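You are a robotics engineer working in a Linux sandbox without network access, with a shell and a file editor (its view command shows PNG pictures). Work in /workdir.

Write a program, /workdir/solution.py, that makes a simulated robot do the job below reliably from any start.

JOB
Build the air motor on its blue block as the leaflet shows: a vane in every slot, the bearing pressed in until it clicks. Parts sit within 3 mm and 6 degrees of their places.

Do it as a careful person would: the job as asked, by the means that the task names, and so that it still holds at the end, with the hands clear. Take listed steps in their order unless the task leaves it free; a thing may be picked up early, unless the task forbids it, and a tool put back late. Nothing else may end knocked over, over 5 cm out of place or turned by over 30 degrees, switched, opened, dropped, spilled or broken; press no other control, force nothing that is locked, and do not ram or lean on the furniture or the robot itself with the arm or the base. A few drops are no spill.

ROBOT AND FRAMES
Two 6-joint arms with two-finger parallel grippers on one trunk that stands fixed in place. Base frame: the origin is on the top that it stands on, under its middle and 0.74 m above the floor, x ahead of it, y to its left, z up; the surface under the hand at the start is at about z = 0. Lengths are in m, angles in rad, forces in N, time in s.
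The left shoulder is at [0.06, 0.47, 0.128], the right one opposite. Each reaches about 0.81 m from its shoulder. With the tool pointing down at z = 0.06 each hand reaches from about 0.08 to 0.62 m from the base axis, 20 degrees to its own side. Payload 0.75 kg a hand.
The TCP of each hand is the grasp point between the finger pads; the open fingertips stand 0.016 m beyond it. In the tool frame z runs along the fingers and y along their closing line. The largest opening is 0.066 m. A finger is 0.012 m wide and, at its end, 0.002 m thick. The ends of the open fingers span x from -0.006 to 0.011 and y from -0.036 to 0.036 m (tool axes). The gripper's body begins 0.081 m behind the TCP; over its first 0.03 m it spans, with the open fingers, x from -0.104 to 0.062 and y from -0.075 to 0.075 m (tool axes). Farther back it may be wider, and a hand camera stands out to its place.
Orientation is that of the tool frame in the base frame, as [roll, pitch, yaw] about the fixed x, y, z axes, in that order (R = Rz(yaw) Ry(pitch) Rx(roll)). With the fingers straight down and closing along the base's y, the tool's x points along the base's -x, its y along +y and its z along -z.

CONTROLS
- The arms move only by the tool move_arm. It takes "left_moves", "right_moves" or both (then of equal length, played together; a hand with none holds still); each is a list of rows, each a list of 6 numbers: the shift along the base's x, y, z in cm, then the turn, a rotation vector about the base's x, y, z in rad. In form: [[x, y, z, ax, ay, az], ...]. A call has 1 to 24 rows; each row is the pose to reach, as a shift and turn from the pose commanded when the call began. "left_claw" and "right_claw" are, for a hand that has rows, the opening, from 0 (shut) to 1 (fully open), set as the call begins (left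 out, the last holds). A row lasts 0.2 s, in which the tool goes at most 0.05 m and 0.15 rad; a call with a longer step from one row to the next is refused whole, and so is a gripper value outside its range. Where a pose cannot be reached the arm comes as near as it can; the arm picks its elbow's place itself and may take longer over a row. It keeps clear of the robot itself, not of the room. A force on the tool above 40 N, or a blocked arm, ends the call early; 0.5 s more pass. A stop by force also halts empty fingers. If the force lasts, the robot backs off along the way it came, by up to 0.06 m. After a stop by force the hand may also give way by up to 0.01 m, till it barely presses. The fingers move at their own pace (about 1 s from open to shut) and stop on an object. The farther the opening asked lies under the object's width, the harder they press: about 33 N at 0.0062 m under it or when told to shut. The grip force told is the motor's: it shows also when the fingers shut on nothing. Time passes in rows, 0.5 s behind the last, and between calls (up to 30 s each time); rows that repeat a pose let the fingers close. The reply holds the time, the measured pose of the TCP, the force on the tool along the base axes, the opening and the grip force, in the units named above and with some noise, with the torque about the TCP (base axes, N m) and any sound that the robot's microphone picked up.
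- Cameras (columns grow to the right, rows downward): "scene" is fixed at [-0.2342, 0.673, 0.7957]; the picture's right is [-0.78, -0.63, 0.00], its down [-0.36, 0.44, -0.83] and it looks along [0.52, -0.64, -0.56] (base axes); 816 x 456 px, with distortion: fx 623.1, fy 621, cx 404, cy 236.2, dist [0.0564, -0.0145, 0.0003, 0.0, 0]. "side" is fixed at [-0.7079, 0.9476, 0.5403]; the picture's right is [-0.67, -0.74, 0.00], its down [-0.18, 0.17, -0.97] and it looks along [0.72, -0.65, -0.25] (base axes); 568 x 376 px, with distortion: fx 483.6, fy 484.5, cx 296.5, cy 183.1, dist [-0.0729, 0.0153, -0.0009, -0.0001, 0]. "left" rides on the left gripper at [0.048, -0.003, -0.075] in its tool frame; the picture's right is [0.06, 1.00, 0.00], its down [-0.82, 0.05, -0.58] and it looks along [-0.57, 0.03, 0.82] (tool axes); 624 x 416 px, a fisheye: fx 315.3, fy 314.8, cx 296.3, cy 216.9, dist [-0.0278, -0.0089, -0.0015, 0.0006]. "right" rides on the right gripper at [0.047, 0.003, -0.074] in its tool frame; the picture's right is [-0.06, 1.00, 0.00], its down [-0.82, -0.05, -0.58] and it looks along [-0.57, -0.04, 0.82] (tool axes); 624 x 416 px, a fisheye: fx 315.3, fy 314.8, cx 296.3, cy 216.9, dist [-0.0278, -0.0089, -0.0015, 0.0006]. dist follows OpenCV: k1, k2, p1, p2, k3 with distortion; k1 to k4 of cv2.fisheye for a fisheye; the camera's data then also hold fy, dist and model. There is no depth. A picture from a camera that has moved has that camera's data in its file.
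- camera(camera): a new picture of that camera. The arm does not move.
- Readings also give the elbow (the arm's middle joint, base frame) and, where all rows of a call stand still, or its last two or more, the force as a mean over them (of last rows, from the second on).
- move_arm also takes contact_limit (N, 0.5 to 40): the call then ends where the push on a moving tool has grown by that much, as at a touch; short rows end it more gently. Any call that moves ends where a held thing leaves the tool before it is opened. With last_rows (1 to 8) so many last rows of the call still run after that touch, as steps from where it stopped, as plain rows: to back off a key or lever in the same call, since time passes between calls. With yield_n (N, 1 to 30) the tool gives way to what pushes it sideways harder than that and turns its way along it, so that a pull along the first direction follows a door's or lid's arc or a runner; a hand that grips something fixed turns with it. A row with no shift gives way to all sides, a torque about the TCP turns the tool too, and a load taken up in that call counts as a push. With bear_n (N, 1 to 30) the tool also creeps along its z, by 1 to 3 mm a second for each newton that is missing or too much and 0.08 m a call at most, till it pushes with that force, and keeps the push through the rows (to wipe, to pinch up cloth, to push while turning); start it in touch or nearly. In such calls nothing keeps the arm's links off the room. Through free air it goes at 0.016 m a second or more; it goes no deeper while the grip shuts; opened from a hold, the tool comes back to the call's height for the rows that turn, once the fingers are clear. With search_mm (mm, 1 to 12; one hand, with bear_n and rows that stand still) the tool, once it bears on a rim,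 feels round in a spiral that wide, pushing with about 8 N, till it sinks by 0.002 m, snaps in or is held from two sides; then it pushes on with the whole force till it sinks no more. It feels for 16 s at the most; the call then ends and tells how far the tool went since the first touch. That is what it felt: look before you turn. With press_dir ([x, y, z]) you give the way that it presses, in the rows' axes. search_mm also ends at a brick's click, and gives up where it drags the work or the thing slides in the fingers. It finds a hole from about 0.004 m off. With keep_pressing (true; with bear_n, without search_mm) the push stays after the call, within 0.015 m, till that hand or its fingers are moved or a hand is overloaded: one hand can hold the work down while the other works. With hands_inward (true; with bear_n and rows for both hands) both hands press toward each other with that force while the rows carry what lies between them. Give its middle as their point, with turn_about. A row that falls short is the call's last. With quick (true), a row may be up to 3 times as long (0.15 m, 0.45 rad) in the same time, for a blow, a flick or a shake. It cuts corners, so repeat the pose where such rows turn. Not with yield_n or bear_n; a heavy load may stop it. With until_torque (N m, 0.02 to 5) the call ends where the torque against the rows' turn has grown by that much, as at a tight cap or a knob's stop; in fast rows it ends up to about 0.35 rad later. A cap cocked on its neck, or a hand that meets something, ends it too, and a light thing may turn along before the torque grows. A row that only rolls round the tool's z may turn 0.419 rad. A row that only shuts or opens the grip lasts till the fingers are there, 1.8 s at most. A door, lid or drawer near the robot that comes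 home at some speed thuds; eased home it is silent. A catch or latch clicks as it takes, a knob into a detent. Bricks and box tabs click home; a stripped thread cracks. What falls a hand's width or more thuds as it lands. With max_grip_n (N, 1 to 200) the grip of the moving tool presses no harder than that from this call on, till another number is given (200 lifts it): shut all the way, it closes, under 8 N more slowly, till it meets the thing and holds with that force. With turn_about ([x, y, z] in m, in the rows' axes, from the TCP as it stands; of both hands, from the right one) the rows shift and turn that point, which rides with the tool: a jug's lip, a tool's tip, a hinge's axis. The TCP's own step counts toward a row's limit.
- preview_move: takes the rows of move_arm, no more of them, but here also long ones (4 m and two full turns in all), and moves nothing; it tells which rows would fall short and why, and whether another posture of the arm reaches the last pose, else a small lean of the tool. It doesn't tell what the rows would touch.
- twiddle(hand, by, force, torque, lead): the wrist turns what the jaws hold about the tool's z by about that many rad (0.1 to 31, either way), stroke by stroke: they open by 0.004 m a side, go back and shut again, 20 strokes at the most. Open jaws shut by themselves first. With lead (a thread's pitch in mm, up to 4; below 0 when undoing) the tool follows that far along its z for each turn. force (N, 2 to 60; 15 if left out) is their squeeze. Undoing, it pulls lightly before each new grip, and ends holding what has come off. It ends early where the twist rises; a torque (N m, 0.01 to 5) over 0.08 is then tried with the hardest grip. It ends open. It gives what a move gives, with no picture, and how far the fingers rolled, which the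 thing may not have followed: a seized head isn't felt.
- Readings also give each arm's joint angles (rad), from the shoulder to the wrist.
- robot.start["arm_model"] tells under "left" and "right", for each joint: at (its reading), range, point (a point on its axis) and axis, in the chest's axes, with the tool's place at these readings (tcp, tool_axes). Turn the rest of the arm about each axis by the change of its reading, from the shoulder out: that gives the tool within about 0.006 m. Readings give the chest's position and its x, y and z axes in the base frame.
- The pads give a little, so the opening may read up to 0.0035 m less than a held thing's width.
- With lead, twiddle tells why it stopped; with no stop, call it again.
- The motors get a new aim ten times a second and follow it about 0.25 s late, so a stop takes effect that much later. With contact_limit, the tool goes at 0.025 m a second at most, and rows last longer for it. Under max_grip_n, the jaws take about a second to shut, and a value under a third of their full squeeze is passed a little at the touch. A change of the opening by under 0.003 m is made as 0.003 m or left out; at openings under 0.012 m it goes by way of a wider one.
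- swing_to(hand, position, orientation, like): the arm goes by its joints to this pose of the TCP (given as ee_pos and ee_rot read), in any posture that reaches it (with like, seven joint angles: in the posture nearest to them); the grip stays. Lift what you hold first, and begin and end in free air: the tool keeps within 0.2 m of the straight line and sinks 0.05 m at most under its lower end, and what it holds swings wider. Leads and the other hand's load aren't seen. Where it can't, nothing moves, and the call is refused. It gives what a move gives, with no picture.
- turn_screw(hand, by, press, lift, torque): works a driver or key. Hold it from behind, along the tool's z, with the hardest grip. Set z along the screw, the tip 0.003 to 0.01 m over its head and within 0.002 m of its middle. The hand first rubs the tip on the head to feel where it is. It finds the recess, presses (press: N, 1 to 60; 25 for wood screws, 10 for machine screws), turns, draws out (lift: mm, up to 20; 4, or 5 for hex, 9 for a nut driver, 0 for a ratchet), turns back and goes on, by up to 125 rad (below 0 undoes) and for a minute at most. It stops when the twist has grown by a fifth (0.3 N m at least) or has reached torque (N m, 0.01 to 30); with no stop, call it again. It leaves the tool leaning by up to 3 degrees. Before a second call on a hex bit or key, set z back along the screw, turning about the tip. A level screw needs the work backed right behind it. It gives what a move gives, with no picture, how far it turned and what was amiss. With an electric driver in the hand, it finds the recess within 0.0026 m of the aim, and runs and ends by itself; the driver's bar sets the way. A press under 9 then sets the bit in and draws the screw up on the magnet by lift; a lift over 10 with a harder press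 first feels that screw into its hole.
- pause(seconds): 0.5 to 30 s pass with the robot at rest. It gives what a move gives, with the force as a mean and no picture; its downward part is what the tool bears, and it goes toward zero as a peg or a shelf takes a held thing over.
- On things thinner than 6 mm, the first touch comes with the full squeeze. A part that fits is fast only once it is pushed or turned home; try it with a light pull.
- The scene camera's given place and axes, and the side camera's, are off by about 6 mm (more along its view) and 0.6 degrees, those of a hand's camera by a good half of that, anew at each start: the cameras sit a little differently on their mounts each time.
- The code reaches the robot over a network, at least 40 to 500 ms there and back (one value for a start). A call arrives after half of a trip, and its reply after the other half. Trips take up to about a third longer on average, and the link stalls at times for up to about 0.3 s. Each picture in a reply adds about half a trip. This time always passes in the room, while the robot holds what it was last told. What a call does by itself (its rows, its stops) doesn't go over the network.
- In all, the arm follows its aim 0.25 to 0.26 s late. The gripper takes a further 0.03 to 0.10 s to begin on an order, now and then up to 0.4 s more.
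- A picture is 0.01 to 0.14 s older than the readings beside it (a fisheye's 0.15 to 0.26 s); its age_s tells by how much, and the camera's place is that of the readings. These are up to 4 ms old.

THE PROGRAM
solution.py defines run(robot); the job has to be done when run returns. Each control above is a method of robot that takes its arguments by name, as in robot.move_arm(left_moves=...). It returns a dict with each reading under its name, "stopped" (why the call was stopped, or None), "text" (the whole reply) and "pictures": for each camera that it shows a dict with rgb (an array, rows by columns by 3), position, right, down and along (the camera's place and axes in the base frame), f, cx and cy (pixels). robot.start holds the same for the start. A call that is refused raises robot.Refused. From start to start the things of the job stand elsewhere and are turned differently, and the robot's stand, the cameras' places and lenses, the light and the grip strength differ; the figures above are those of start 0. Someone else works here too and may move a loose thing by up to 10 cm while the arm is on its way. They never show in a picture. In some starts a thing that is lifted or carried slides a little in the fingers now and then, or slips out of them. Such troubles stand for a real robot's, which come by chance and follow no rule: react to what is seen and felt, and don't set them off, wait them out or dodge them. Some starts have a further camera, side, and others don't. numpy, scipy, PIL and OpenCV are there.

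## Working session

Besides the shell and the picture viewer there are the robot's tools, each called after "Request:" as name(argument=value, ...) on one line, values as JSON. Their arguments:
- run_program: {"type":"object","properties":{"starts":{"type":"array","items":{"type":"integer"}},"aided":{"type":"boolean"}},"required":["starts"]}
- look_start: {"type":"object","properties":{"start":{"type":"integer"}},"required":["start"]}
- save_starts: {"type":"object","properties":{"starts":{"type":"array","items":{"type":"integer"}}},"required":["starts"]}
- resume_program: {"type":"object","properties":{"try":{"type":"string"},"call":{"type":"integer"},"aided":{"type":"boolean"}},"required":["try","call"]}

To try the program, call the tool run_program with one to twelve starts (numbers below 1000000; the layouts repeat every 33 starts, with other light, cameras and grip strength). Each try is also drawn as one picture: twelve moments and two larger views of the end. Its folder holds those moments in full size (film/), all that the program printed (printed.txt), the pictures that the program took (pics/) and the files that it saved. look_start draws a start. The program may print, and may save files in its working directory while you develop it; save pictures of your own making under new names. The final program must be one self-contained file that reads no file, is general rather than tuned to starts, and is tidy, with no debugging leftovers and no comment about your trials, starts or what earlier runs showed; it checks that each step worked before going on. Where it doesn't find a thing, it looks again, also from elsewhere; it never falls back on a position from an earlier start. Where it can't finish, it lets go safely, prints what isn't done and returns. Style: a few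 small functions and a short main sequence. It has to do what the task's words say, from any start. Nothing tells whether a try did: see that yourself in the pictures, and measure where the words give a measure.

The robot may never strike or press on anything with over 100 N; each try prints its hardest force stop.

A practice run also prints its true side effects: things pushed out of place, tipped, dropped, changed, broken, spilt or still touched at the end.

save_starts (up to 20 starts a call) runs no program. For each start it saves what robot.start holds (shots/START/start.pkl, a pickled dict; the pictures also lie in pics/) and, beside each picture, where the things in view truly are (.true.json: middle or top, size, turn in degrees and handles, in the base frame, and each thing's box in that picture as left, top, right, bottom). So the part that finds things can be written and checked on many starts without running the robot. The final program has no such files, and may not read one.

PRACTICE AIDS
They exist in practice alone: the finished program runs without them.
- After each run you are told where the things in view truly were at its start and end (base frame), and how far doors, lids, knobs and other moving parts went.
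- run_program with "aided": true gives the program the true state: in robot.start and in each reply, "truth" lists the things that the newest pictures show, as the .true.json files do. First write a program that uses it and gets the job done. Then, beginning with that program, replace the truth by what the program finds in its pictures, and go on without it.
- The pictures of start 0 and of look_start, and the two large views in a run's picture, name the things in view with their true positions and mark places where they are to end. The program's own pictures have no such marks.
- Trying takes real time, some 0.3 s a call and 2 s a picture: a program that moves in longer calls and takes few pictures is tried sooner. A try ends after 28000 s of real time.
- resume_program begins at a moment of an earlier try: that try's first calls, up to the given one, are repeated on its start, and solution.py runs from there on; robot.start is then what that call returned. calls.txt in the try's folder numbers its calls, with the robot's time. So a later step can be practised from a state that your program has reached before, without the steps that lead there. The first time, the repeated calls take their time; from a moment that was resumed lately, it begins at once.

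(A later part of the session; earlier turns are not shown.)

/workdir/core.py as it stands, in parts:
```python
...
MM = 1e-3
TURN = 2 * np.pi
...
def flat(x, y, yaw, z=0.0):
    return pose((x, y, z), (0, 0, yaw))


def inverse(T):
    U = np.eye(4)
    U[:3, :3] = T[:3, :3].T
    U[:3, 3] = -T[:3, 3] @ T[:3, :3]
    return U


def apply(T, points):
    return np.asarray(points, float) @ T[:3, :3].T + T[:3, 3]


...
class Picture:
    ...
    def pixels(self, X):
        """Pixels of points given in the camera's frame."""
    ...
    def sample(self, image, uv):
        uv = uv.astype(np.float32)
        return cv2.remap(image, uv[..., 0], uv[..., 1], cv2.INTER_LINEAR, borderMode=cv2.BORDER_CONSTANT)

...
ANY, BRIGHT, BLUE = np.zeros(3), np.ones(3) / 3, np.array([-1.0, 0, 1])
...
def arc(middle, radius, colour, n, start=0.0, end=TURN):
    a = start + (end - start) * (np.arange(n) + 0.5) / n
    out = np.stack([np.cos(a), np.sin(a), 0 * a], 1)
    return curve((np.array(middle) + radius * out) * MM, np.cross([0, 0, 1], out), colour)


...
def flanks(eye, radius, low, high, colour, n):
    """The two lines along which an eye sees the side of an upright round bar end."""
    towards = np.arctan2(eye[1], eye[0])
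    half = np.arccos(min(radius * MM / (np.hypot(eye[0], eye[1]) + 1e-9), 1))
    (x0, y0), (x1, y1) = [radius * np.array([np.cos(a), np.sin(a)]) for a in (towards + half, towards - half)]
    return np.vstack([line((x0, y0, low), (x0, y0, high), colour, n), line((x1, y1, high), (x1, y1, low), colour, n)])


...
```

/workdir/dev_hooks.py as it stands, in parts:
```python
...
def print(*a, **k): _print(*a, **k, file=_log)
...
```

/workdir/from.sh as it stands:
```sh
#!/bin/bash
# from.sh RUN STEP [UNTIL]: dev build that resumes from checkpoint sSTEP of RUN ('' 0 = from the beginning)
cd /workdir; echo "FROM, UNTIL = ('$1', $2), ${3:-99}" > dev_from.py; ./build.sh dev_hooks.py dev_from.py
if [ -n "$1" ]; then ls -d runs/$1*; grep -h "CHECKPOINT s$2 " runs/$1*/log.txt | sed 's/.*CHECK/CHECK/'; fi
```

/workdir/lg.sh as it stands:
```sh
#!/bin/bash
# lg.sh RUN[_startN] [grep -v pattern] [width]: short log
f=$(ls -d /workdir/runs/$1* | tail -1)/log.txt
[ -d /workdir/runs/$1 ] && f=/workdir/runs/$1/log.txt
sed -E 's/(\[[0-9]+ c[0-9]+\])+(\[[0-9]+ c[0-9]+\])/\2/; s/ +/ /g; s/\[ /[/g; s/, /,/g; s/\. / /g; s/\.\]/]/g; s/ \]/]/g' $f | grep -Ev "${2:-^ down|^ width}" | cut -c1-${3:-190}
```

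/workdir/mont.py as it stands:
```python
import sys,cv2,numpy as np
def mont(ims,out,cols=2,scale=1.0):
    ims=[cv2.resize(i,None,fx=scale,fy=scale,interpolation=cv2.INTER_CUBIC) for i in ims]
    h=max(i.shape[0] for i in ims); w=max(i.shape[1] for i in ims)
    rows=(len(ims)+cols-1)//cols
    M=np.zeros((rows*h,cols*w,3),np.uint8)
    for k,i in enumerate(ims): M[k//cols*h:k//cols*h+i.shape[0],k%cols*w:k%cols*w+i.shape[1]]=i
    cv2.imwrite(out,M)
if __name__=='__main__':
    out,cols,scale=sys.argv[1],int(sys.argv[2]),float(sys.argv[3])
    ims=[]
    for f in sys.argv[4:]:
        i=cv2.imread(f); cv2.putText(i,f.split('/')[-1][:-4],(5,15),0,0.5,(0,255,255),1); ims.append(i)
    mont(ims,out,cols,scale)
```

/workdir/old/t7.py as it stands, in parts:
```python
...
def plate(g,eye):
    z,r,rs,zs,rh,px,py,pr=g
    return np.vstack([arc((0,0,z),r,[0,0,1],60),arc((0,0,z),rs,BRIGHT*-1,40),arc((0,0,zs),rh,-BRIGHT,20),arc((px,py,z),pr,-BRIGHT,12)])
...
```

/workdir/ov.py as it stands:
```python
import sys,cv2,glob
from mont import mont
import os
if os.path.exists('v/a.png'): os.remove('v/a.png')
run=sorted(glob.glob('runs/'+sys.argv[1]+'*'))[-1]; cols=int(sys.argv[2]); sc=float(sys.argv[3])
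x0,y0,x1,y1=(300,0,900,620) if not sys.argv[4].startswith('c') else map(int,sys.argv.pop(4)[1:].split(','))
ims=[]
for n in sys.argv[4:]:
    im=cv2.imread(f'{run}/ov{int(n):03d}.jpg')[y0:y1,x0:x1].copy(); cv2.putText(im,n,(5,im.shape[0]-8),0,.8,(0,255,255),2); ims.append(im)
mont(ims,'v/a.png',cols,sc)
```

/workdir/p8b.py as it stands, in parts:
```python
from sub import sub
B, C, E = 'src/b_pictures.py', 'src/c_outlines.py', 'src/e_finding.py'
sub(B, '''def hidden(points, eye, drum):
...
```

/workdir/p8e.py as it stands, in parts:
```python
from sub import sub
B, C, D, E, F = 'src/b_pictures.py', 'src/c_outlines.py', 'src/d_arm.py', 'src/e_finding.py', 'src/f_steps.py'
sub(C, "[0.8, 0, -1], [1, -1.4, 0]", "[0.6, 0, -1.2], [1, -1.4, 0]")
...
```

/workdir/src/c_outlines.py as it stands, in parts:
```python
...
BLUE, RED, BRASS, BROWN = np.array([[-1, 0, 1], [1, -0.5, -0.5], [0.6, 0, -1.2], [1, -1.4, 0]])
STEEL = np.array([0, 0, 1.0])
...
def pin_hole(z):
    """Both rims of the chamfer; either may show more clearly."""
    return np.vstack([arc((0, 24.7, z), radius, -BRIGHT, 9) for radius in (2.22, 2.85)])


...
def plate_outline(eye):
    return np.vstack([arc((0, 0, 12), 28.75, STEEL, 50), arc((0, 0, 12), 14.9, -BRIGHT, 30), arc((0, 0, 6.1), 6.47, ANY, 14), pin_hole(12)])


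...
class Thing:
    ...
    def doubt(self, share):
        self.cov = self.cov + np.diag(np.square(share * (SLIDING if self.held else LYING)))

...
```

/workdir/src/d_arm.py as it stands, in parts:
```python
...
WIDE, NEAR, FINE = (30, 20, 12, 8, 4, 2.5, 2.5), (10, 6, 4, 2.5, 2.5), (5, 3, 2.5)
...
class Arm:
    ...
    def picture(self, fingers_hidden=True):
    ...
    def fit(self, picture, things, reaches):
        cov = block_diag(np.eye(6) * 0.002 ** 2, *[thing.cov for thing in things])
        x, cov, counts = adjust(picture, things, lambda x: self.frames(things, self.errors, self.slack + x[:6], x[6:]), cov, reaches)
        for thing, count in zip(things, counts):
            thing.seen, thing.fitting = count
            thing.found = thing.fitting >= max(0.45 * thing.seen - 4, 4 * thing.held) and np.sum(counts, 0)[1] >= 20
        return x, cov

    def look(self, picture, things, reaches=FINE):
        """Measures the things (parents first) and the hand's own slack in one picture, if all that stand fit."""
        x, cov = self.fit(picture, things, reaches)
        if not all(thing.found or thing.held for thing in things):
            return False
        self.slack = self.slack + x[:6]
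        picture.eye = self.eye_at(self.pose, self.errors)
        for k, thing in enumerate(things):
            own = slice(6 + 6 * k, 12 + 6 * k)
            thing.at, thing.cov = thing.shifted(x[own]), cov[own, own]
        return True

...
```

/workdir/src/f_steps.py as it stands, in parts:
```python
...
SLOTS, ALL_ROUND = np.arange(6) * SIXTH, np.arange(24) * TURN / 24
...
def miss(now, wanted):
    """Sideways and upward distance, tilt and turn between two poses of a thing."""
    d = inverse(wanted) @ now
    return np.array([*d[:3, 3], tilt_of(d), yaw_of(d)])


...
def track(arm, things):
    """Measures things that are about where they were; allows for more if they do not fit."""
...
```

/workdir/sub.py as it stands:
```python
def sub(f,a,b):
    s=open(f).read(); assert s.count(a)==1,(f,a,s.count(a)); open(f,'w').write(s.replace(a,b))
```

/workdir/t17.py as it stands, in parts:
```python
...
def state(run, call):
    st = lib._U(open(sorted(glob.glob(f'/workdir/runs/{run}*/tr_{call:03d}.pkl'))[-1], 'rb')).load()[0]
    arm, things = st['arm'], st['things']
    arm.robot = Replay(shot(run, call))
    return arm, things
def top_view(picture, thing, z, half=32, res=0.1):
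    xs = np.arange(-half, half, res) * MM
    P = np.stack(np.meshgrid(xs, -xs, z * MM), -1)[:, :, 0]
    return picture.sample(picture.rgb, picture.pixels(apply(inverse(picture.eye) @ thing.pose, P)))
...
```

```bash
cd /workdir; ./lg.sh 052_start4 '^CHECK|calibrate| width| guesses| round|slot costs|truth \[' 170 | tail -60
```

```text
STEP set_plate
[1 c502] spot front plate True 112 106 [-8.38 -2.99] true-off [-13 0] 0
plan front plate right 3.28 lean 0.15 [2.02 0.59 1.43 -0.22 1.06 -1.95] [1.22 0.09 1.93 0.06 1.22 0.72]
[2 c506] settle front plate [1 -0.4 9.3 19.2 8.7] [(112,105)]
[3 c508] settle front plate [1 -0.4 -1.2 1.6 -5.8] [(112,100)]
[6 c514] held 102 91 [-0 -0.22 -0.76 11.79 7.04] true [13 1 1] tilt 1
 peek front plate 102 58 [-0.05 -0.21 -0.04 16.45 -7.11] true [9 -6 -0] tilt 2 (13,9,array([0.12,24.75,83.3]))
 peek front plate 102 60 [0.03 0.04 -0.05 4.07 4.07] true [9 -5 0] tilt 1 (13,12,array([0.22,24.71,83.28]))
 settle front plate [-0.4 0.1 12.1 7.1 -1.9] [(61,59),(26,22),(0,0),(102,61)]
[12 c524] settle front plate [-0 1.1 0 2.6 0.9] [(56,56),(25,10),(0,0),(102,67)]
 settle front plate [0.9 -1 0.4 7.4 3.8] [(58,57),(22,8),(0,0),(102,59)]
 settle front plate [-0.2 0.4 1.4 1.9 -3.1] [(57,57),(13,6),(0,0),(102,60)]
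[15 c530] lower front plate 23.0 [-0 -0.1 -0.4 1 -5.3] -0.4 [(56,56),(16,6),(0,0),(102,61)] true [9 -5 -0] tilt 2
[16 c532] lower front plate 16.0 [0 -0.1 -1.8 3.8 -4] -1.0 [(58,58),(14,8),(14,11),(97,59)] true [9 -5 0] tilt 2
[17 c534] lower front plate 11.0 [0.1 -0.1 0.1 3.4 3.8] 0.1 [(60,58),(30,23),(16,13),(97,54)] true [9 -5 0] tilt 2
[18 c536] lower front plate 7.0 [-0.2 -0.1 0.4 3.7 2.6] 0.0 [(60,60),(30,23),(18,13),(97,58)] true [9 -6 0] tilt 2
[19 c538] lower front plate 3.0 [-0.2 -0.3 0 4.1 1] 0.1 [(62,62),(31,24),(20,18),(97,58)] true [9 -5 1] tilt 1
[20 c540] lower front plate -3.0 [0.2 -0.2 1.8 2.4 0.9] 7.2 [(64,63),(15,9),(22,19),(97,56)] true [9 -5 1] tilt 0
[22 c546] placed front plate [0.41 0.4 -0.08 0.06 -0.35] [(86,83),(0,0),(36,13),(22,21),(107,96)] ['cyl [0 0 53] 0/0','rot [0 1 61] 58/0','pla [0 1 81] 0/0',[(52,12.8,0),
STEP set_bearing
[23 c550] spot bearing True 78 78 [0.35 0.07] true-off [-10 3] 135
plan bearing right 1.88 lean 0.0 [1.29 0.65 1.31 -0.06 1.17 0.18] [1.3 0.02 1.98 -0.06 1.14 0.32]
[24 c556] settle bearing [0.1 -5.4 5.9 8.8 -11.8] [(78,77)]
[25 c558] settle bearing [0.3 -0.5 -0.9 3.9 6.3] [(78,78)]
[27 c564] held 78 74 [0.15 0.21 0.16 8.17 -0.01] true [10 -5 1] tilt 0
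[28 c566] peek bearing 78 75 [-0.01 -0.03 0.12 5.02 -0.05] true [9 -6 -1] tilt 1 
[29 c568] settle bearing [-0.4 -0.3 10.8 6.6 -1.9] [(68,67),(0,0),(34,22),(0,0),(74,61),(78,71)]
[30 c570] settle bearing [0.6 0.5 -0.3 3.7 -0.1] [(68,68),(0,0),(34,23),(0,0),(72,59),(78,77)]
[31 c572] lower bearing 13.0 [0.2 0.3 0.8 3.8 0.2] -0.3 [(67,66),(0,0),(35,21),(0,0),(71,51),(78,75)] true [10 -5 -1] tilt 1
[32 c574] lower bearing 7.0 [-0 -0.1 -0 2.2 -0.6] 0.1 [(64,64),(0,0),(34,26),(14,13),(67,47),(78,75)] true [9 -5 -2] tilt 1
[33 c576] lower bearing 3.0 [-0.2 -0.1 -0.7 5.9 -2] 0.0 [(63,62),(0,0),(34,28),(18,13),(66,48),(66,64)] true [9 -6 -0] tilt 1
[35 c582] placed bearing [-0.37 0.09 0.4 0.12 -0] [(76,66),(0,0),(37,16),(18,18),(87,79),(66,65)] ['cyl [0 0 53] 0/0','rot [0 1 61] 58/0','pla [0 1 81] 0/0','bea [0 1 89]
STEP press_bearing
[36 c584] spot block True 103 99 [-0.15 0.62] true-off [-10 6] 1
plan rotor right 1.81 lean 0.0 [1.3 0.01 1.96 -0.06 1.16 0.07] [1.3 0.01 1.96 -0.06 1.16 0.07]
[37 c587] settle bearing [0.2 2.2 11.9 3.7 -3] [(86,86),(0,0),(33,22),(18,13),(80,69),(66,66)]
[38 c589] settle bearing [0.4 -0.6 0.2 2.9 -2.1] [(72,72),(0,0),(35,28),(18,11),(72,62),(62,59)]
 press 6 [0.37 -0.28 -6.34 1.25 -1.53] [0.1,0.7,10.7] None
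 press 12 [0.37 0.29 -6.55 3.27 -0.69] [-0.6,0.9,18.0] None
SOUND heard: snap
 press 18 [0.6 0.28 -7.37 6.22 -2.04] [-0.7,0.5,23.6] snap
END 599 218 cam 27 move 159 cpu 33 ['cyl [0 0 53] 0/0','pin [0 25 48] -57/0','rot [0 1 61] 58/0','pla [0 1 81] 0/0','bea [0 1 85] 104/0',[(52,13.6,0),(52,14.1,0),(52,14.2
```

```bash
cd /workdir && cat > p1.py <<'EOF'
from sub import sub
sub('src/d_arm.py', '''in one picture, if all that stand fit."""
        x, cov = self.fit(picture, things, reaches)
        if not all(thing.found or thing.held for thing in things):
''', '''in one picture, if the lowest and topmost fit."""
        x, cov = self.fit(picture, things, reaches)
        standing = [thing for thing in things if not thing.held]
        if standing and not (standing[0].found and standing[-1].found):
''')
EOF
PYTHONPATH=. python p1.py; ./from.sh 050_start15 5
```

```text
runs/050_start15
CHECKPOINT s5 call 204
```

Request:
resume_program(try="050_start15", call=204, aided=true)

```text
start 15: the program ran to its end; ended at 1517 s after 500 calls; force stops 0; side effects: none; picture: runs/053_start15/film.png
truly, at the start (base frame, m): motor bench block middle [0.416, 0.014, 0.017], turned 150.0 degrees; motor cylinder middle [0.117, 0.295, 0.023], turned -78.0 degrees; dowel pin middle [0.301, 0.183, 0.039], turned -82.0 degrees; motor rotor middle [0.238, -0.041, 0.042], turned 60.0 degrees; rotor vane middle [0.265, -0.179, 0.028], turned -4.0 degrees; rotor vane middle [0.263, -0.215, 0.028], turned -4.0 degrees; rotor vane middle [0.261, -0.251, 0.028], turned -4.0 degrees; rotor vane middle [0.258, -0.287, 0.028], turned -4.0 degrees; rotor vane middle [0.256, -0.323, 0.028], turned -4.0 degrees; rotor vane middle [0.254, -0.359, 0.028], turned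 -4.0 degrees; front end plate middle [0.104, -0.166, 0.006], turned 52.0 degrees; ball bearing middle [0.365, -0.201, 0.004], turned -34.0 degrees; rotor holder middle [0.296, 0.22, 0.01], turned -82.0 degrees; vane holder middle [0.259, -0.269, 0.009], turned -94.0 degrees; fuse stand middle [0.275, 0.84, 0.007], turned 0.0 degrees
truly, at the end (base frame, m): motor bench block middle [0.416, 0.013, 0.017], turned 150.0 degrees; motor cylinder middle [0.416, 0.013, 0.053], turned 152.0 degrees; dowel pin middle [0.405, -0.008, 0.048], turned 4.0 degrees; motor rotor middle [0.417, 0.013, 0.061], turned -28.0 degrees; rotor vane middle [0.403, 0.005, 0.052], turned 30.0 degrees; rotor vane middle [0.417, -0.002, 0.052], turned 90.0 degrees; rotor vane middle [0.43, 0.006, 0.052], turned 150.0 degrees; rotor vane middle [0.43, 0.021, 0.052], turned -149.0 degrees; rotor vane middle [0.401, 0.021, 0.052], turned -31.0 degrees; rotor vane middle [0.416, 0.03, 0.052], turned -90.0 degrees; front end plate middle [0.416, 0.013, 0.081], turned 152.0 degrees; ball bearing middle [0.416, 0.013, 0.085], turned -92.0 degrees; fuse stand middle [0.275, 0.84, 0.007], turned 0.0 degrees; vane holder middle [0.262, -0.264, 0.009], turned -93.0 degrees
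```

```bash
cd /workdir; cat > sm.sh <<'EOF'
#!/bin/bash
# sm.sh RUN_start: one-screen summary
cd /workdir; ./lg.sh $1 'xxxx' ${2:-130} | grep -E 'TROUBLE|AGAIN|MOVED|STOPPED|SOUND|END|ENOUGH|Error| wide|plan |Stopped|turned|rotor yaw' | sed -E 's/^(plan [a-z ]+ [0-9.-]+ lean [0-9.]+).*/\1/' | tr '\n' ';' | fold -w 4000; echo
EOF
chmod +x sm.sh; ./sm.sh 053_start15
```

```text
plan pin right 0.76 lean 0.45;plan rotor left 1.88 lean 0.45;plan vane right 2.59 lean 0.45;plan vane right 2.77 lean 0.45;plan rotor left 2.46 lean 0.45; turned 1.02 [0.5 0.1 -0.44 16.08 2.43] [-8.9,15.8,-4.1];[69 c381] rotor yaw -6.8 ['cyl [-1 1 53] 0/0','pin [-1 25 48] -146/0','rot [-1 0 61] -6/0',[(52,15.0,0),(52,16.4,0)]];plan vane right 2.7 lean 0.45;plan rotor left 2.5 lean 0.45; turned 1.17 [0.77 -0.72 0.25 23.16 7.34] [-8.8,16.3,-4.1];[90 c439] rotor yaw -4.4 ['cyl [-1 1 53] 0/0','pin [-1 25 48] -146/0','rot [0 0 61] 55/0',[(52,15.0,0),(52,15.8,0),(52,16.6,0)]];plan vane right 2.46 lean 0.45;plan rotor left 2.44 lean 0.45; turned 1.13 [0.23 0.78 0.21 19.73 9.75] [-7.3,14.7,-3.6];[109 c493] rotor yaw -2.3 ['cyl [-1 1 53] 0/0','pin [-1 25 48] -146/0','rot [0 0 61] 117/0',[(52,15.7,0),(52,15.8,0),(52,16.0,0),(;plan vane right 2.48 lean 0.45;plan rotor left 2.45 lean 0.45; turned 1.08 [-0.26 -0.14 0.07 20.93 16.29] [-9.7,17.6,-3.8];[127 c545] rotor yaw 0.8 ['cyl [-1 1 53] 0/0','pin [-1 25 48] -146/0','rot [0 0 61] -179/0',[(52,16.0,0),(52,16.0,0),(52,16.1,0),(;plan vane right 2.37 lean 0.45;plan front plate right 2.2 lean 0.45; AGAIN;plan bearing right 2.91 lean 0.45;plan rotor left 3.2 lean 0.45;SOUND heard: snap;END 704 1179 cam 204 move 887 cpu 93 ['cyl [0 0 53] 2/0','pin [-1 24 48] -146/1','rot [-1 -1 61] -178/0','pla [0 0 81] 2/0','bea [;
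```

```bash
cd /workdir && grep -E 'ends|rotor yaw|END|placed (front|bear)' runs/053_start15/log.txt | sed -E 's/\(52, //g; s/, 0\)//g; s/ +/ /g; s/.cyl.*.rot/rot/' | cut -c1-200; ./lg.sh 053_start15 '^CHECK|calibrate| width| guesses| round|slot costs|truth \[' 150 | sed -n '/STEP set_plate/,/STEP set_bear/p'
```

```text
[48 c324] ends [-5.5 -5.5 -5.5 13.3 -5.5 -5.5] [14.4]
[63 c360] ends [-5.5 -5.5 -5.5 13.3 13.3 -5.5] [13.6, 15.0]
[69 c381] rotor yaw -6.8 [rot [-1 0 61] -6/0', [15.0, 16.4]]
[86 c422] ends [-5.5 -5.5 14.1 13.3 13.7 -5.5] [14.8, 15.0, 16.4]
[90 c439] rotor yaw -4.4 [rot [ 0 0 61] 55/0', [15.0, 15.8, 16.6]]
[105 c476] ends [-5.5 13.3 13.3 14.9 -5.5 -5.5] [14.8, 15.0, 15.8, 16.6]
[109 c493] rotor yaw -2.3 [rot [ 0 0 61] 117/0', [15.7, 15.8, 16.0, 16.0]]
[122 c526] ends [13.3 13.3 14.9 -5.5 15.7 -5.5] [15.3, 15.7, 15.8, 16.0, 16.0]
[127 c545] rotor yaw 0.8 [rot [ 0 0 61] -179/0', [16.0, 16.0, 16.1, 16.1, 17.0]]
[141 c580] ends [13.3 14.5 -5.5 15.7 16.9 13.7] [15.0, 15.8, 16.0, 16.1, 16.1, 17.0]
[143 c586] ends [12.9 -5.5 16.1 16.9 16.1 13.7] [15.0, 15.8, 16.0, 16.1, 16.1, 17.0]
[144 c588] ends [13.3 -5.5 13.7 16.9 16.9 14.9] [15.0, 15.8, 16.0, 16.1, 16.1, 17.0]
[145 c590] ends [-5.5 14.5 15.3 17.7 16.9 14.5] [15.0, 15.8, 16.0, 16.1, 16.1, 17.0]
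[172 c645][173 c647] placed front plate [-0.25 0.16 0.36 0.48 -3.82] [(42, 38), (0, (33, 31), (22, 17), (102, 83)] [rot [ 0 0 61] -178/0', 'pla [ 0 -1 81] 0/0', [14.0, 15.3, 15.7, 16.6, 17.0, 17.0]]
[187 c680][188 c682] placed bearing [ 0.29 0.14 0.82 0.16 -0. ] [(47, 44), (0, (27, 21), (18, 12), (86, 72), (60, 45)] [rot [-1 1 61] -178/0', 'pla [-1 1 81] 0/0', 'bea [-1 1 89] 116/5', [15.0, 15.8, 
END 704 1179 cam 204 move 887 cpu 93 [rot [-1 -1 61] -178/0', 'pla [ 0 0 81] 2/0', 'bea [ 0 0 85] 117/0', [15.0, 15.3, 15.7, 16.1, 17.0, 17.0]]
STEP set_plate
[146 c595] spot front plate True 112 112 [-0.31 -0.23] true-off [-6 0] -1
plan front plate right 2.2 lean 0.45 [1.65 0.27 2.04 -0.34 1.15 2.55] [0.91 0.57 1.24 0.09 0.85 -0.16]
[147 c599] settle front plate [-0.3 0.9 13 14.9 1.3] [(112,81)]
[148 c601] settle front plate [-0.4 -1.1 -0.2 2.7 3.1] [(112,77)]
 held 101 57 [-0.13 0.03 0.02 26.57 9.28] true [6 0 0] tilt 0
 peek front plate 101 50 [0.07 -0.13 -0.08 10.77 -8.08] true [6 1 0] tilt 3 (13,12,array([-0.17,24.71,82.87]))
 peek front plate 101 48 [0.01 0.33 0.22 2.19 2.5] true [6 1 0] tilt 2 (13,11,array([-0.44,24.67,82.83]))
 settle front plate [-1.6 2.3 9.1 4.5 -6.6] [(47,43),(79,55),(42,41),(101,44)]
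 settle front plate [-0.7 0.1 0.2 3.3 1.7] [(48,45),(76,52),(33,31),(101,48)]
[158 c618] lower front plate 23.0 [-0 -0.9 1.7 2.4 2.3] -0.3 [(49,45),(75,48),(29,25),(101,47)] true [5 1 0] tilt 2
[159 c620] lower front plate 16.0 [0.7 1.1 -2.1 2.9 2.6] 0.4 [(53,50),(63,38),(19,14),(96,39)] true [6 1 0] tilt 2
 AGAIN
 peek front plate 101 59 [0 0.3 -0.78 5.02 58.12] true [5 0 -0] tilt 2 (13,11,array([-0.35,24.99,82.81]))
 peek front plate 101 54 [0.04 0.48 0.23 7.49 -0.29] true [7 0 -1] tilt 2 (12,10,array([-0.54,25.01,82.79]))
 settle front plate [-3.1 1.5 8.9 8.1 -0.4] [(45,43),(80,53),(44,40),(101,51)]
 settle front plate [-0.4 -0.5 -0.3 2.1 -1] [(46,43),(77,48),(34,32),(101,49)]
[166 c631] lower front plate 23.0 [0 -0.5 0.1 4 -1.9] -1.0 [(49,45),(72,48),(24,19),(101,49)] true [6 1 -0] tilt 1
[167 c633] lower front plate 16.0 [0.4 -0.3 0.7 4.9 -2.2] -0.1 [(50,46),(68,40),(10,8),(94,47)] true [6 1 -1] tilt 1
[168 c635] lower front plate 11.0 [0.4 0.8 -0.5 4.7 -2.3] -0.4 [(56,50),(55,35),(16,13),(96,46)] true [7 1 -1] tilt 1
[169 c637] lower front plate 7.0 [0.4 0.5 0.1 4.6 -1.7] 0.8 [(55,53),(47,29),(18,15),(92,46)] true [6 1 -0] tilt 1
[170 c639] lower front plate 3.0 [0.5 0.6 1 2 0.9] 0.1 [(52,49),(40,25),(20,18),(92,51)] true [6 1 -0] tilt 1
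[171 c641] lower front plate -3.0 [0.1 -0.4 3.1 7.3 0.6] 9.3 [(55,52),(34,16),(22,19),(90,37)] true [6 2 -0] tilt 0
[173 c647] placed front plate [-0.25 0.16 0.36 0.48 -3.82] [(42,38),(0,0),(33,31),(22,17),(102,83)] ['cyl [1 -1 53] 2/0','pin [0 24 48] -146/0','rot [
STEP set_bearing
```

```bash
cd /workdir && python ov.py 053_start15 2 1.2 c320,130,900,620 148 159 166 170
```

```text
(no output)
```

View /workdir/v/a.png

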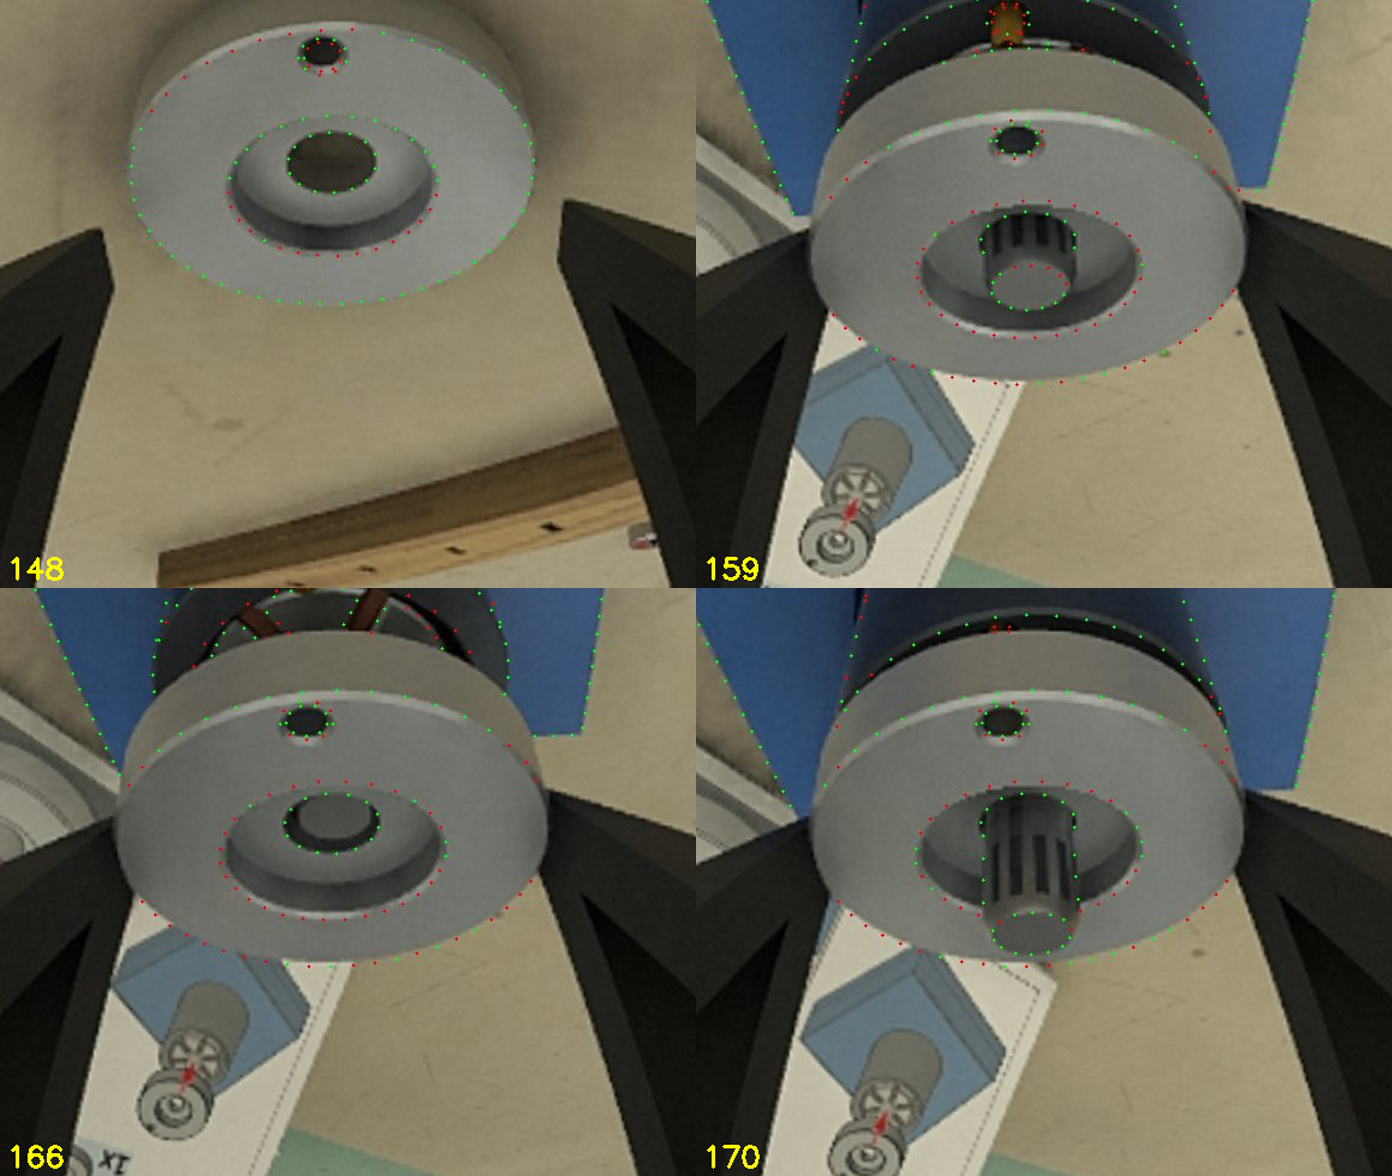

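```bash
cd /workdir && cat > t27.py <<'EOF'
from t17 import *
import sys
def outl(ro, zo, co, rs, zs, cs, low):
    return lambda eye: np.vstack([arc((0, 0, zo), ro, co, 50), arc((0, 0, zs), rs, cs, 30), arc((0, 0, 6.1), 6.47, ANY, 14), pin_hole(12)] + ([flanks(eye, low[0], low[1], 11, ANY, 1, 18)] if low else []))
C = dict(A=outl(28.75, 12, STEEL, 14.9, 12, -BRIGHT, None), B=outl(28.75, 12, ANY, 14.9, 12, -BRIGHT, None), C=outl(28.75, 12, ANY, 14.3, 11.5, -BRIGHT, None),
         D=outl(28.9, 11.6, ANY, 14.3, 11.5, -BRIGHT, None), E=outl(29, 11.4, ANY, 14.3, 11.4, -BRIGHT, (29, 0.5)), F=outl(29, 11.4, ANY, 14.5, 11.6, -BRIGHT, (29, 0.5)), G=outl(29, 11.4, ANY, 14.2, 11.2, -BRIGHT, (29, 0.5)),
         H=outl(29, 11.4, ANY, 14.3, 11.4, ANY, (29, 0.5)))
print(list(C))
for run, calls in (('052', (506, 508, 514, 517, 519, 524, 532, 538, 544, 546, 570, 580, 587)), ('053', (599, 601, 607, 610, 612, 616, 620, 631, 635, 639, 645, 647))):
    for c in calls:
        try: state(run, c)
        except IndexError: continue
        out = []
        for k, o in C.items():
            arm, things = state(run, c); plate = arm.bench.plate; plate.outline = o; at = plate.at
            plate.doubt(0.3)
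            for t in things:
                if not t.held: t.doubt(0.2)
            arm.look(arm.picture(), things, NEAR)
            m = miss(plate.at, at) * 1e3
            out.append('%2d(%4.1f %4.1f %4.1f)' % (100 * plate.share, *m[:3]) if k in 'AE' else '%2d' % (100 * plate.share))
        print(run, c, 'h' if plate.held else ' ', *out)
EOF
python t27.py
```

```text
['A', 'B', 'C', 'D', 'E', 'F', 'G', 'H']
052 506   90(-0.1 -0.4 -0.0) 90 64 65 61(-0.2 -0.5 -0.1) 68 61 66
052 508   87(-0.0  0.0  0.0) 86 65 66 66(-0.1 -0.1 -0.0) 75 64 70
052 514 h 85( 0.0 -0.2 -0.8) 85 64 60 57( 0.0 -0.4 -0.7) 61 55 57
052 524 h 64( 0.0  0.0  0.3) 53 75 81 83(-0.1  0.5  1.0) 83 82 83
052 532 h 59( 0.1  0.1  0.4) 49 81 82 86(-0.0  0.6  1.1) 87 82 86
052 538 h 61( 0.0  0.1  0.4) 55 77 78 76(-0.0  0.4  0.9) 81 75 75
052 544   86( 0.3  0.3 -0.8) 85 77 70 67( 0.3  0.2 -0.8) 84 62 67
052 546   88( 0.2  0.1 -0.3) 85 59 59 58( 0.2  0.2 -0.2) 67 57 58
052 570   77( 0.0  0.0  0.0) 77 68 67 67( 0.1  0.1  0.0) 73 65 68
052 580   81(-0.2 -0.2  0.0) 83 78 80 63(-0.1 -0.2  0.0) 71 61 66
052 587   82( 0.0  0.0 -0.0) 82 77 76 63( 0.1  0.0  0.0) 72 59 65
053 599   69(-0.3 -0.6 -0.0) 70 80 81 77(-0.3 -0.3  0.1) 80 78 77
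053 601   66( 0.0 -0.1  0.0) 72 76 83 81(-0.0  0.2  0.1) 78 80 81
053 607 h 44( 0.1 -0.6 -0.6) 57 76 81 82(-0.1  1.0  0.8) 71 82 82
053 610 h 40( 0.0 -0.2 -0.4) 60 79 84 85( 0.1  0.9  0.8) 73 84 85
053 612 h 41(-0.0  0.3  0.1) 60 80 87 88(-0.0  1.1  0.9) 75 88 88
053 616 h 49( 0.0  0.3  0.4) 60 80 82 84( 0.0  0.7  0.6) 74 84 83
053 620 h 38( 0.0 -0.0  0.1) 55 78 84 85( 0.0  0.7  0.6) 72 85 85
053 631 h 50(-0.0  0.4  0.4) 60 80 85 88( 0.0  0.3  0.2) 75 87 88
053 635 h 51(-0.0  0.1  0.3) 55 79 83 87( 0.0  0.3  0.2) 73 85 87
053 639 h 56( 0.0  0.3  0.4) 61 77 83 85( 0.0  0.2  0.2) 74 83 85
053 645   76(-0.3  0.3 -0.6) 79 79 78 78(-0.3 -0.2 -0.6) 83 77 78
053 647   78( 0.2 -0.1  0.0) 77 83 80 84(-0.0 -0.5 -0.1) 85 82 83
```

```bash
cd /workdir && python - <<'EOF'
s = open('t27.py').read()
a, b = s.index('C = dict'), s.index('print(list')
s = s[:a] + '''C = dict(A=outl(28.75, 11.7, ANY, 14.55, 11.65, -BRIGHT, (28.8, .3)), B=outl(28.75, 11.7, ANY, 14.55, 11.65, ANY, (28.8, .3)), C=outl(28.75, 11.7, ANY, 14.55, 11.65, ANY, None), 
  D=outl(28.75, 11.7, ANY, 14.55, 11.65, ANY, (29, .7)), E=outl(28.9, 11.6, ANY, 14.5, 11.6, ANY, (29, .5)), F=outl(28.9, 11.6, ANY, 14.5, 11.6, ANY, None), G=outl(28.9, 11.6, ANY, 14.45, 11.6, ANY, (29, .5)))
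''' + s[b:]
open('t27.py', 'w').write(s)
EOF
python t27.py
```

```text
['A', 'B', 'C', 'D', 'E', 'F', 'G']
052 506   74(-0.1 -0.5 -0.0) 75 81 73 66(-0.2 -0.5 -0.1) 72 64
052 508   77( 0.0 -0.0  0.0) 77 78 69 69(-0.1 -0.1 -0.0) 73 67
052 514 h 71(-0.0 -0.4 -0.8) 71 71 71 66( 0.0 -0.7 -1.3) 63 64
052 524 h 72(-0.0  0.7  1.2) 74 61 61 81(-0.1  0.6  0.9) 78 81
052 532 h 78(-0.0  0.8  1.2) 78 60 60 84(-0.1  0.6  1.0) 76 86
052 538 h 75(-0.0  0.8  1.6) 75 73 73 81(-0.0  0.5  0.9) 81 80
052 544   85( 0.3  0.4 -0.2) 85 85 85 84( 0.3  0.3 -0.7) 84 84
052 546   81( 0.1  0.2 -0.1) 81 85 79 70( 0.2  0.2 -0.2) 69 64
052 570   77( 0.0  0.1  0.1) 77 77 76 73( 0.0  0.1  0.0) 72 73
052 580   72(-0.2 -0.1  0.0) 74 83 72 75(-0.2 -0.1  0.0) 85 75
052 587   72(-0.0  0.1  0.0) 74 80 74 74( 0.0  0.1  0.0) 83 73
053 599   78(-0.4  0.1  0.2) 78 82 77 80(-0.3 -0.1  0.1) 85 80
053 601   65(-0.1  0.2  0.1) 66 77 64 86(-0.0  0.2  0.1) 81 86
053 607 h 69(-0.0  1.0  0.6) 69 68 71 79(-0.0  0.9  0.6) 78 82
053 610 h 69( 0.1  0.6  0.4) 69 71 72 81( 0.1  0.7  0.5) 77 81
053 612 h 70( 0.0  0.8  0.5) 70 71 75 81( 0.0  0.9  0.6) 80 84
053 616 h 68( 0.0  0.5  0.3) 68 71 72 76( 0.0  0.5  0.3) 77 79
053 620 h 67( 0.0  0.5  0.3) 67 70 70 81( 0.0  0.5  0.3) 79 82
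053 631 h 72( 0.0  0.2  0.0) 72 67 72 83( 0.0  0.2  0.0) 80 86
053 635 h 70( 0.0  0.3  0.1) 70 66 71 81( 0.0  0.2  0.1) 79 85
053 639 h 74( 0.0  0.2  0.0) 74 69 75 84( 0.0  0.1 -0.0) 81 86
053 645   85(-0.3  0.3 -0.2) 85 82 85 84(-0.3  0.0 -0.5) 82 81
053 647   85( 0.2 -0.2  0.1) 85 83 85 84( 0.1 -0.4 -0.0) 83 84
```

```bash
cd /workdir && cat > p1.py <<'EOF'
from sub import sub
sub('src/c_outlines.py', '''    return np.vstack([arc((0, 0, 12), 28.75, STEEL, 50), arc((0, 0, 12), 14.9, -BRIGHT, 30), arc((0, 0, 6.1), 6.47, ANY, 14), pin_hole(12)])
''', '''    return np.vstack([arc((0, 0, 11.6), 28.9, ANY, 50), arc((0, 0, 11.6), 14.5, -BRIGHT, 30), arc((0, 0, 6.1), 6.47, ANY, 14),
                      pin_hole(12), flanks(eye, 29, 0.5, 11, ANY, 1, 18)])
''')
EOF
PYTHONPATH=. python p1.py; cat > t28.py <<'EOF'
from t17 import *
import sys
def outl(ro, zo, rb, zb, rf, zf, rl=23.4, zl=0):
    def f(eye):
        bottom = arc((0, -2.95, zl), rl, ANY, 30)
        through = np.linalg.norm(bottom[:, :2] / MM * (1 - 45 / eye[2]) + eye[:2] * 45 / eye[2] - [0, -2.95], axis=1) < 22
        G[:] = [arc((0, 0, zo), ro, ANY, 50), arc((0, -2.95, zb), rb, ANY, 30), bottom[through], pin_hole(45), flanks(eye, rf, zf, 45, ANY, 8, 16)]
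        return np.vstack(G)
    return f
G = []
C = dict(A=outl(28.9, 45, 23.7, 45, 29, 0), B=outl(28.9, 44.6, 23.7, 44.6, 29, 0.5), C=outl(28.9, 44.6, 23.55, 44.6, 29, 0.5, 23.5, .5), D=outl(28.75, 44.7, 23.8, 44.7, 29, 0.5, 23.5, .5), E=outl(29, 44.4, 23.5, 44.4, 29, 0.5, 23.5, .5), F=outl(29, 44.4, 24, 45, 29, 0.5, 23.5, .5))
print(list(C))
for run, calls in (('050_start4', (151, 157, 163, 171, 179, 187, 193, 195, 200, 207)), ('051', (262, 274, 276, 393, 496)), ('052', (532, 546, 570)), ('050_start15', (140, 141, 142, 143, 150, 151, 152, 160, 161, 170, 171, 190, 191, 202, 204)), ('053', (324, 616, 635, 647))):
    for c in calls:
        try: arm, things = state(run, c)
        except IndexError: continue
        if arm.bench.cylinder not in things: continue
        out = []
        for k, o in C.items():
            arm, things = state(run, c); plate = arm.bench.cylinder; plate.outline = o; at = plate.at
            plate.doubt(0.3)
            for t in things:
                if not t.held: t.doubt(0.2)
            arm.look(arm.picture(), things, NEAR)
            m = miss(plate.at, at) * 1e3
            out.append('%2d(%4.1f %4.1f %4.1f)' % (100 * plate.share, *m[:3]) if k in 'AC' else '%2d' % (100 * plate.share))
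        print(run, c, 'h' if plate.held else ' ', plate.seen, *out)
EOF
python t28.py
```

```text
['A', 'B', 'C', 'D', 'E', 'F']
050_start4 151   133 64( 0.0  0.1 -0.0) 68 68( 0.1  0.4 -0.0) 60 71 66
050_start4 157   134 63( 0.0  0.0 -0.0) 63 68( 0.0  0.2  0.0) 62 71 64
050_start4 163 h 109 62( 0.1 -0.2  0.3) 60 61( 0.2  0.2  0.8) 61 64 68
050_start4 171 h 109 70( 0.0  0.1  0.1) 61 61( 0.1  0.4  0.6) 69 61 69
050_start4 179 h 110 70( 0.0  0.1  0.2) 59 57( 0.0  0.3 -0.2) 67 58 50
050_start4 187 h 109 46( 0.1  0.5  0.2) 53 50(-0.1  0.0  0.4) 57 54 59
050_start4 193   107 59(-0.0  0.3 -1.4) 59 66(-0.1  0.3 -1.0) 52 71 61
050_start4 195   106 60(-0.1  0.0 -0.1) 61 67(-0.2 -0.0  0.1) 56 72 60
050_start4 200   70 63( 0.1  0.2  0.0) 63 63( 0.1  0.0  0.1) 64 64 62
050_start4 207   60 60(-0.3 -0.3 -0.0) 60 60(-0.3 -0.4 -0.0) 61 67 65
051 262   82 72(-0.0 -0.0 -0.0) 75 77( 0.1 -0.1  0.0) 65 74 69
051 274   110 73( 0.2 -0.1 -0.0) 71 74( 0.3 -0.2  0.0) 69 75 64
051 276   105 71( 0.3 -0.0 -0.0) 69 71( 0.5 -0.1 -0.0) 67 69 66
051 393   99 67(-0.1  0.1 -0.0) 66 67(-0.2 -0.1  0.0) 64 72 63
051 496   110 71( 0.0 -0.0 -0.0) 71 74( 0.1 -0.0 -0.0) 71 79 65
052 532   14 44( 0.0 -0.1  0.0) 44 44( 0.1 -0.1  0.0) 36 44 44
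052 546   36 35( 0.1 -0.2 -0.0) 30 30( 0.2 -0.1  0.0) 33 37 37
052 570   34 63( 0.0 -0.0 -0.0) 60 60( 0.0 -0.1 -0.0) 55 63 63
050_start15 140   123 78( 0.1  0.1 -0.1) 77 74( 0.0  0.1 -0.0) 73 73 67
050_start15 142   121 79( 0.2  0.2 -0.1) 78 74( 0.1  0.2  0.0) 72 74 71
050_start15 151 h 116 75(-0.2  0.4 -0.7) 74 63(-0.5  0.8 -0.4) 65 61 70
050_start15 161 h 116 83( 0.0  0.0  0.2) 84 63( 0.1 -0.2  0.4) 75 66 83
050_start15 170 h 115 79( 0.5 -0.5  0.1) 78 66( 0.1 -0.3  0.5) 70 65 72
050_start15 190 h 116 81( 0.2 -0.1  0.1) 78 64( 0.2 -0.3  0.4) 68 62 69
050_start15 202   93 74( 0.2 -0.1 -0.7) 75 70( 0.2 -0.1 -0.4) 81 63 83
050_start15 204   104 63( 0.0 -0.3 -0.2) 63 72(-0.1 -0.3 -0.1) 63 72 65
053 324   104 65( 0.0  0.1 -0.0) 67 68(-0.1 -0.1 -0.0) 64 75 62
053 616   77 65(-0.1  0.0  0.0) 60 60(-0.1 -0.1  0.0) 61 67 60
053 635   54 61( 0.0 -0.4  0.0) 56 55(-0.1 -0.6  0.0) 59 56 56
053 647   38 85(-0.6  0.1  0.0) 85 85(-0.7 -0.1  0.0) 87 83 83
```

```bash
cd /workdir && cat > t29.py <<'EOF'
from t17 import *
import sys
ims = []
for a in sys.argv[1:]:
    run, call = a.split(':'); arm, things = state(run, int(call)); picture = track(arm, things)
    im = np.clip(top_view(picture, arm.bench.rotor, 54.3, 28, 0.125) * 1.7, 0, 255)[..., ::-1].astype(np.uint8).copy()
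    for r in (19.5, 22.5):
        for t in np.arange(0, TURN, 0.02): im[int(round((28 - r * np.sin(t)) * 8)), int(round((28 + r * np.cos(t)) * 8))] = (0, 255, 0)
    cv2.putText(im, a, (5, 20), 0, .6, (0, 255, 255), 1); ims.append(im)
mont(ims, 'v/a.png', 3, 1)
EOF
python t29.py 053:360 053:422 053:476 053:526 053:586 053:588 053:590 051:496 051:498
```

```text
(no output)
```

View /workdir/v/a.png

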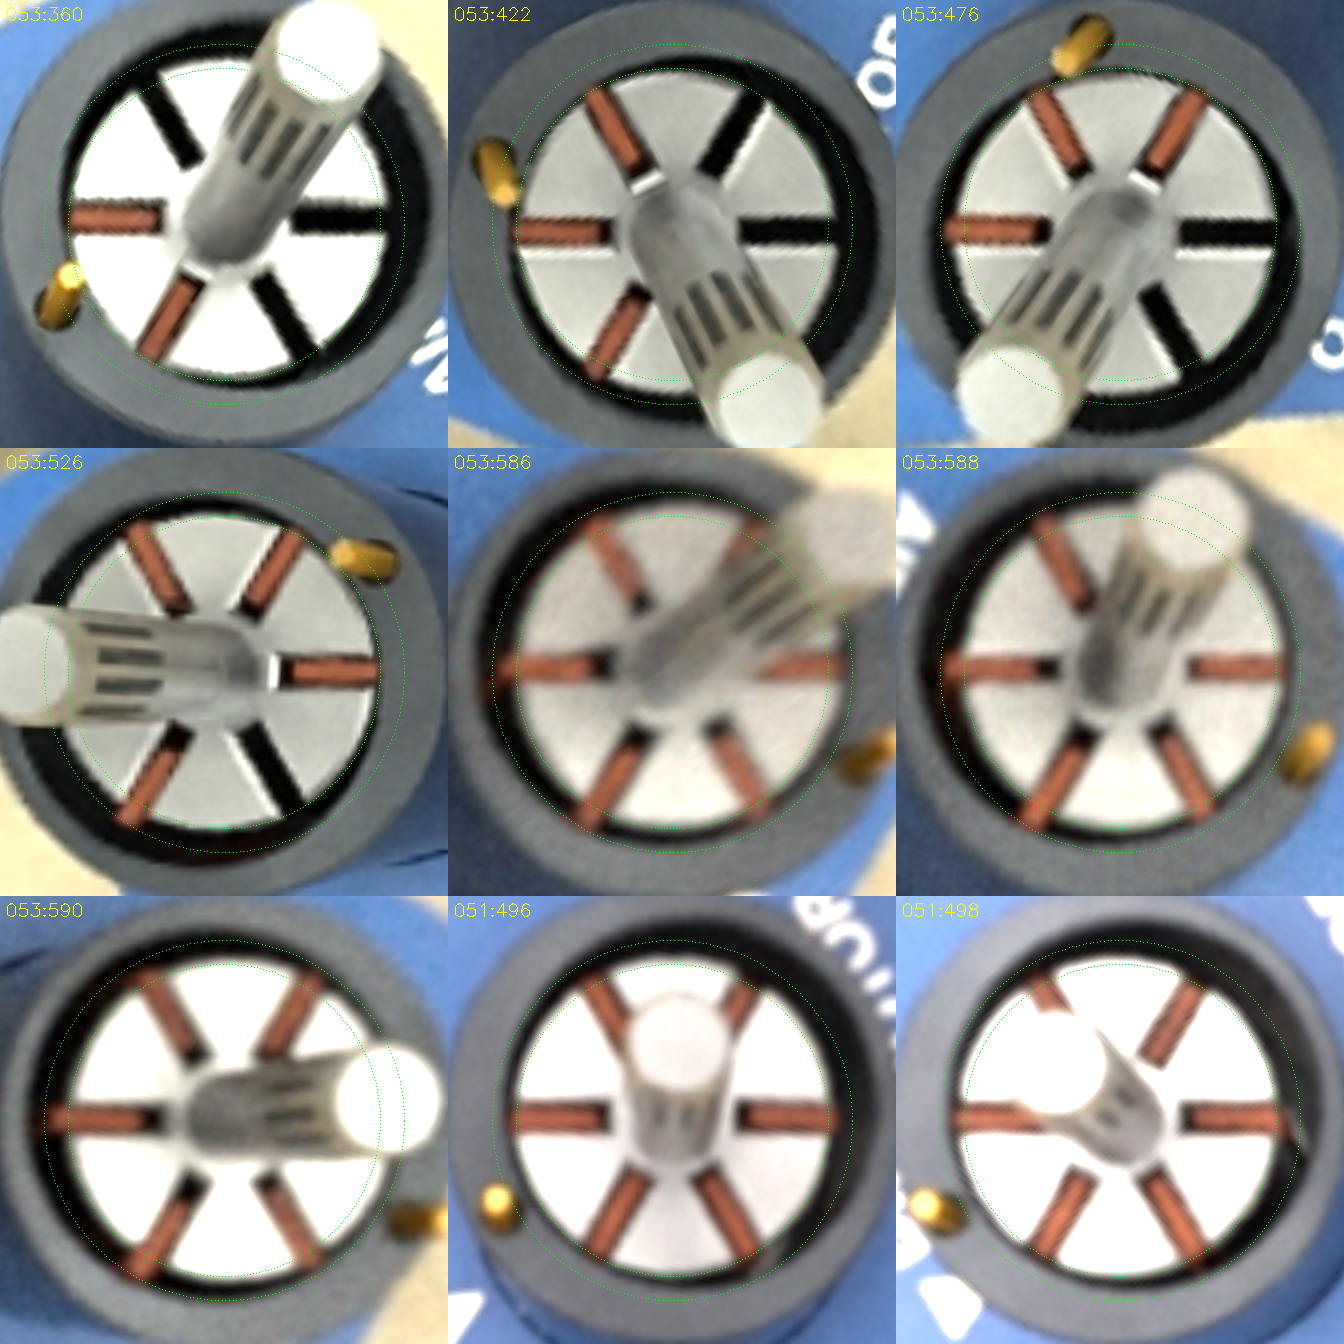

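```bash
cd /workdir && cat > t30.py <<'EOF'
from t17 import *
import sys
for a in '053:360 053:422 053:476 053:526 053:586 053:588 053:590 051:309 051:418 051:496 051:498 051:500'.split():
    run, call = a.split(':'); arm, things = state(run, int(call)); picture = track(arm, things)
    rotor, radii = arm.bench.rotor, np.arange(0.014, 0.026, 0.0004)
    lines = [apply(inverse(picture.eye) @ rotor.pose @ flat(0, 0, slot, 0.0545), np.outer(radii, [1, 0, 0])) for slot in SLOTS]
    brown = picture.sample(picture.rgb, picture.pixels(np.array(lines))) @ BROWN
    print(a, np.max(radii * (brown > 10), 1) * 1e3, np.max(radii * (brown > max(10, 0.6 * brown.max())), 1) * 1e3, brown.max(1).round())
EOF
python t30.py
```

```text
053:360 [ 0.   0.   0.  18.8 18.4  0. ] [ 0.   0.   0.  18.8 18.4  0. ] [  0. -31.  -1.  17.  16.  -0.]
053:422 [ 0.   0.  19.2 18.8 19.6  0. ] [ 0.   0.  18.8 18.4 18.4  0. ] [ -0.  -1.  21.  15.  15. -28.]
053:476 [ 0.  18.8 19.2 20.4  0.   0. ] [ 0.  18.  18.4 20.4  0.   0. ] [ -1.  22.  16.  19. -33.  -2.]
053:526 [18.4 18.8 20.4  0.  21.6  0. ] [18.  18.  20.   0.  21.2  0. ] [ 20.  16.  18. -32.  15.   1.]
053:586 [16.   0.  22.  22.4 21.2  0. ] [ 0.   0.  21.6 22.  21.2  0. ] [11.  3. 16. 20. 21.  7.]
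053:588 [18.4  0.  18.8 22.4 22.  20.4] [ 0.   0.  14.8 21.2 21.6 19.6] [ 16. -34.  18.  18.  27.  21.]
053:590 [ 0.  19.2 21.2 23.2 22.4 20. ] [ 0.  17.6 20.4 22.8 22.  19.6] [-43.  14.  13.  21.  21.  13.]
051:309 [ 0.   0.   0.   0.   0.  20.8] [ 0.   0.   0.   0.   0.  20.4] [ -1.  -1. -36.   1.  -0.  17.]
051:418 [ 0.   0.   0.  19.6 19.2 19.2] [ 0.   0.   0.  18.8 17.6 18.4] [-31.   1.   0.  28.  21.  20.]
051:496 [20.4 19.2 20.8 20.  19.2 20. ] [20.  17.6 19.6 19.6 19.2 19.6] [20. 16. 22. 23. 23. 24.]
051:498 [20.  19.2 20.4 19.6 19.6 20.8] [19.6  0.  18.4 18.8 18.4 20. ] [26. 16. 17. 21. 27. 28.]
051:500 [20.4 19.6 20.8 19.6 19.6 20.4] [19.2 17.6 19.2 19.2 18.8 18. ] [23. 19. 28. 31. 26. 22.]
```

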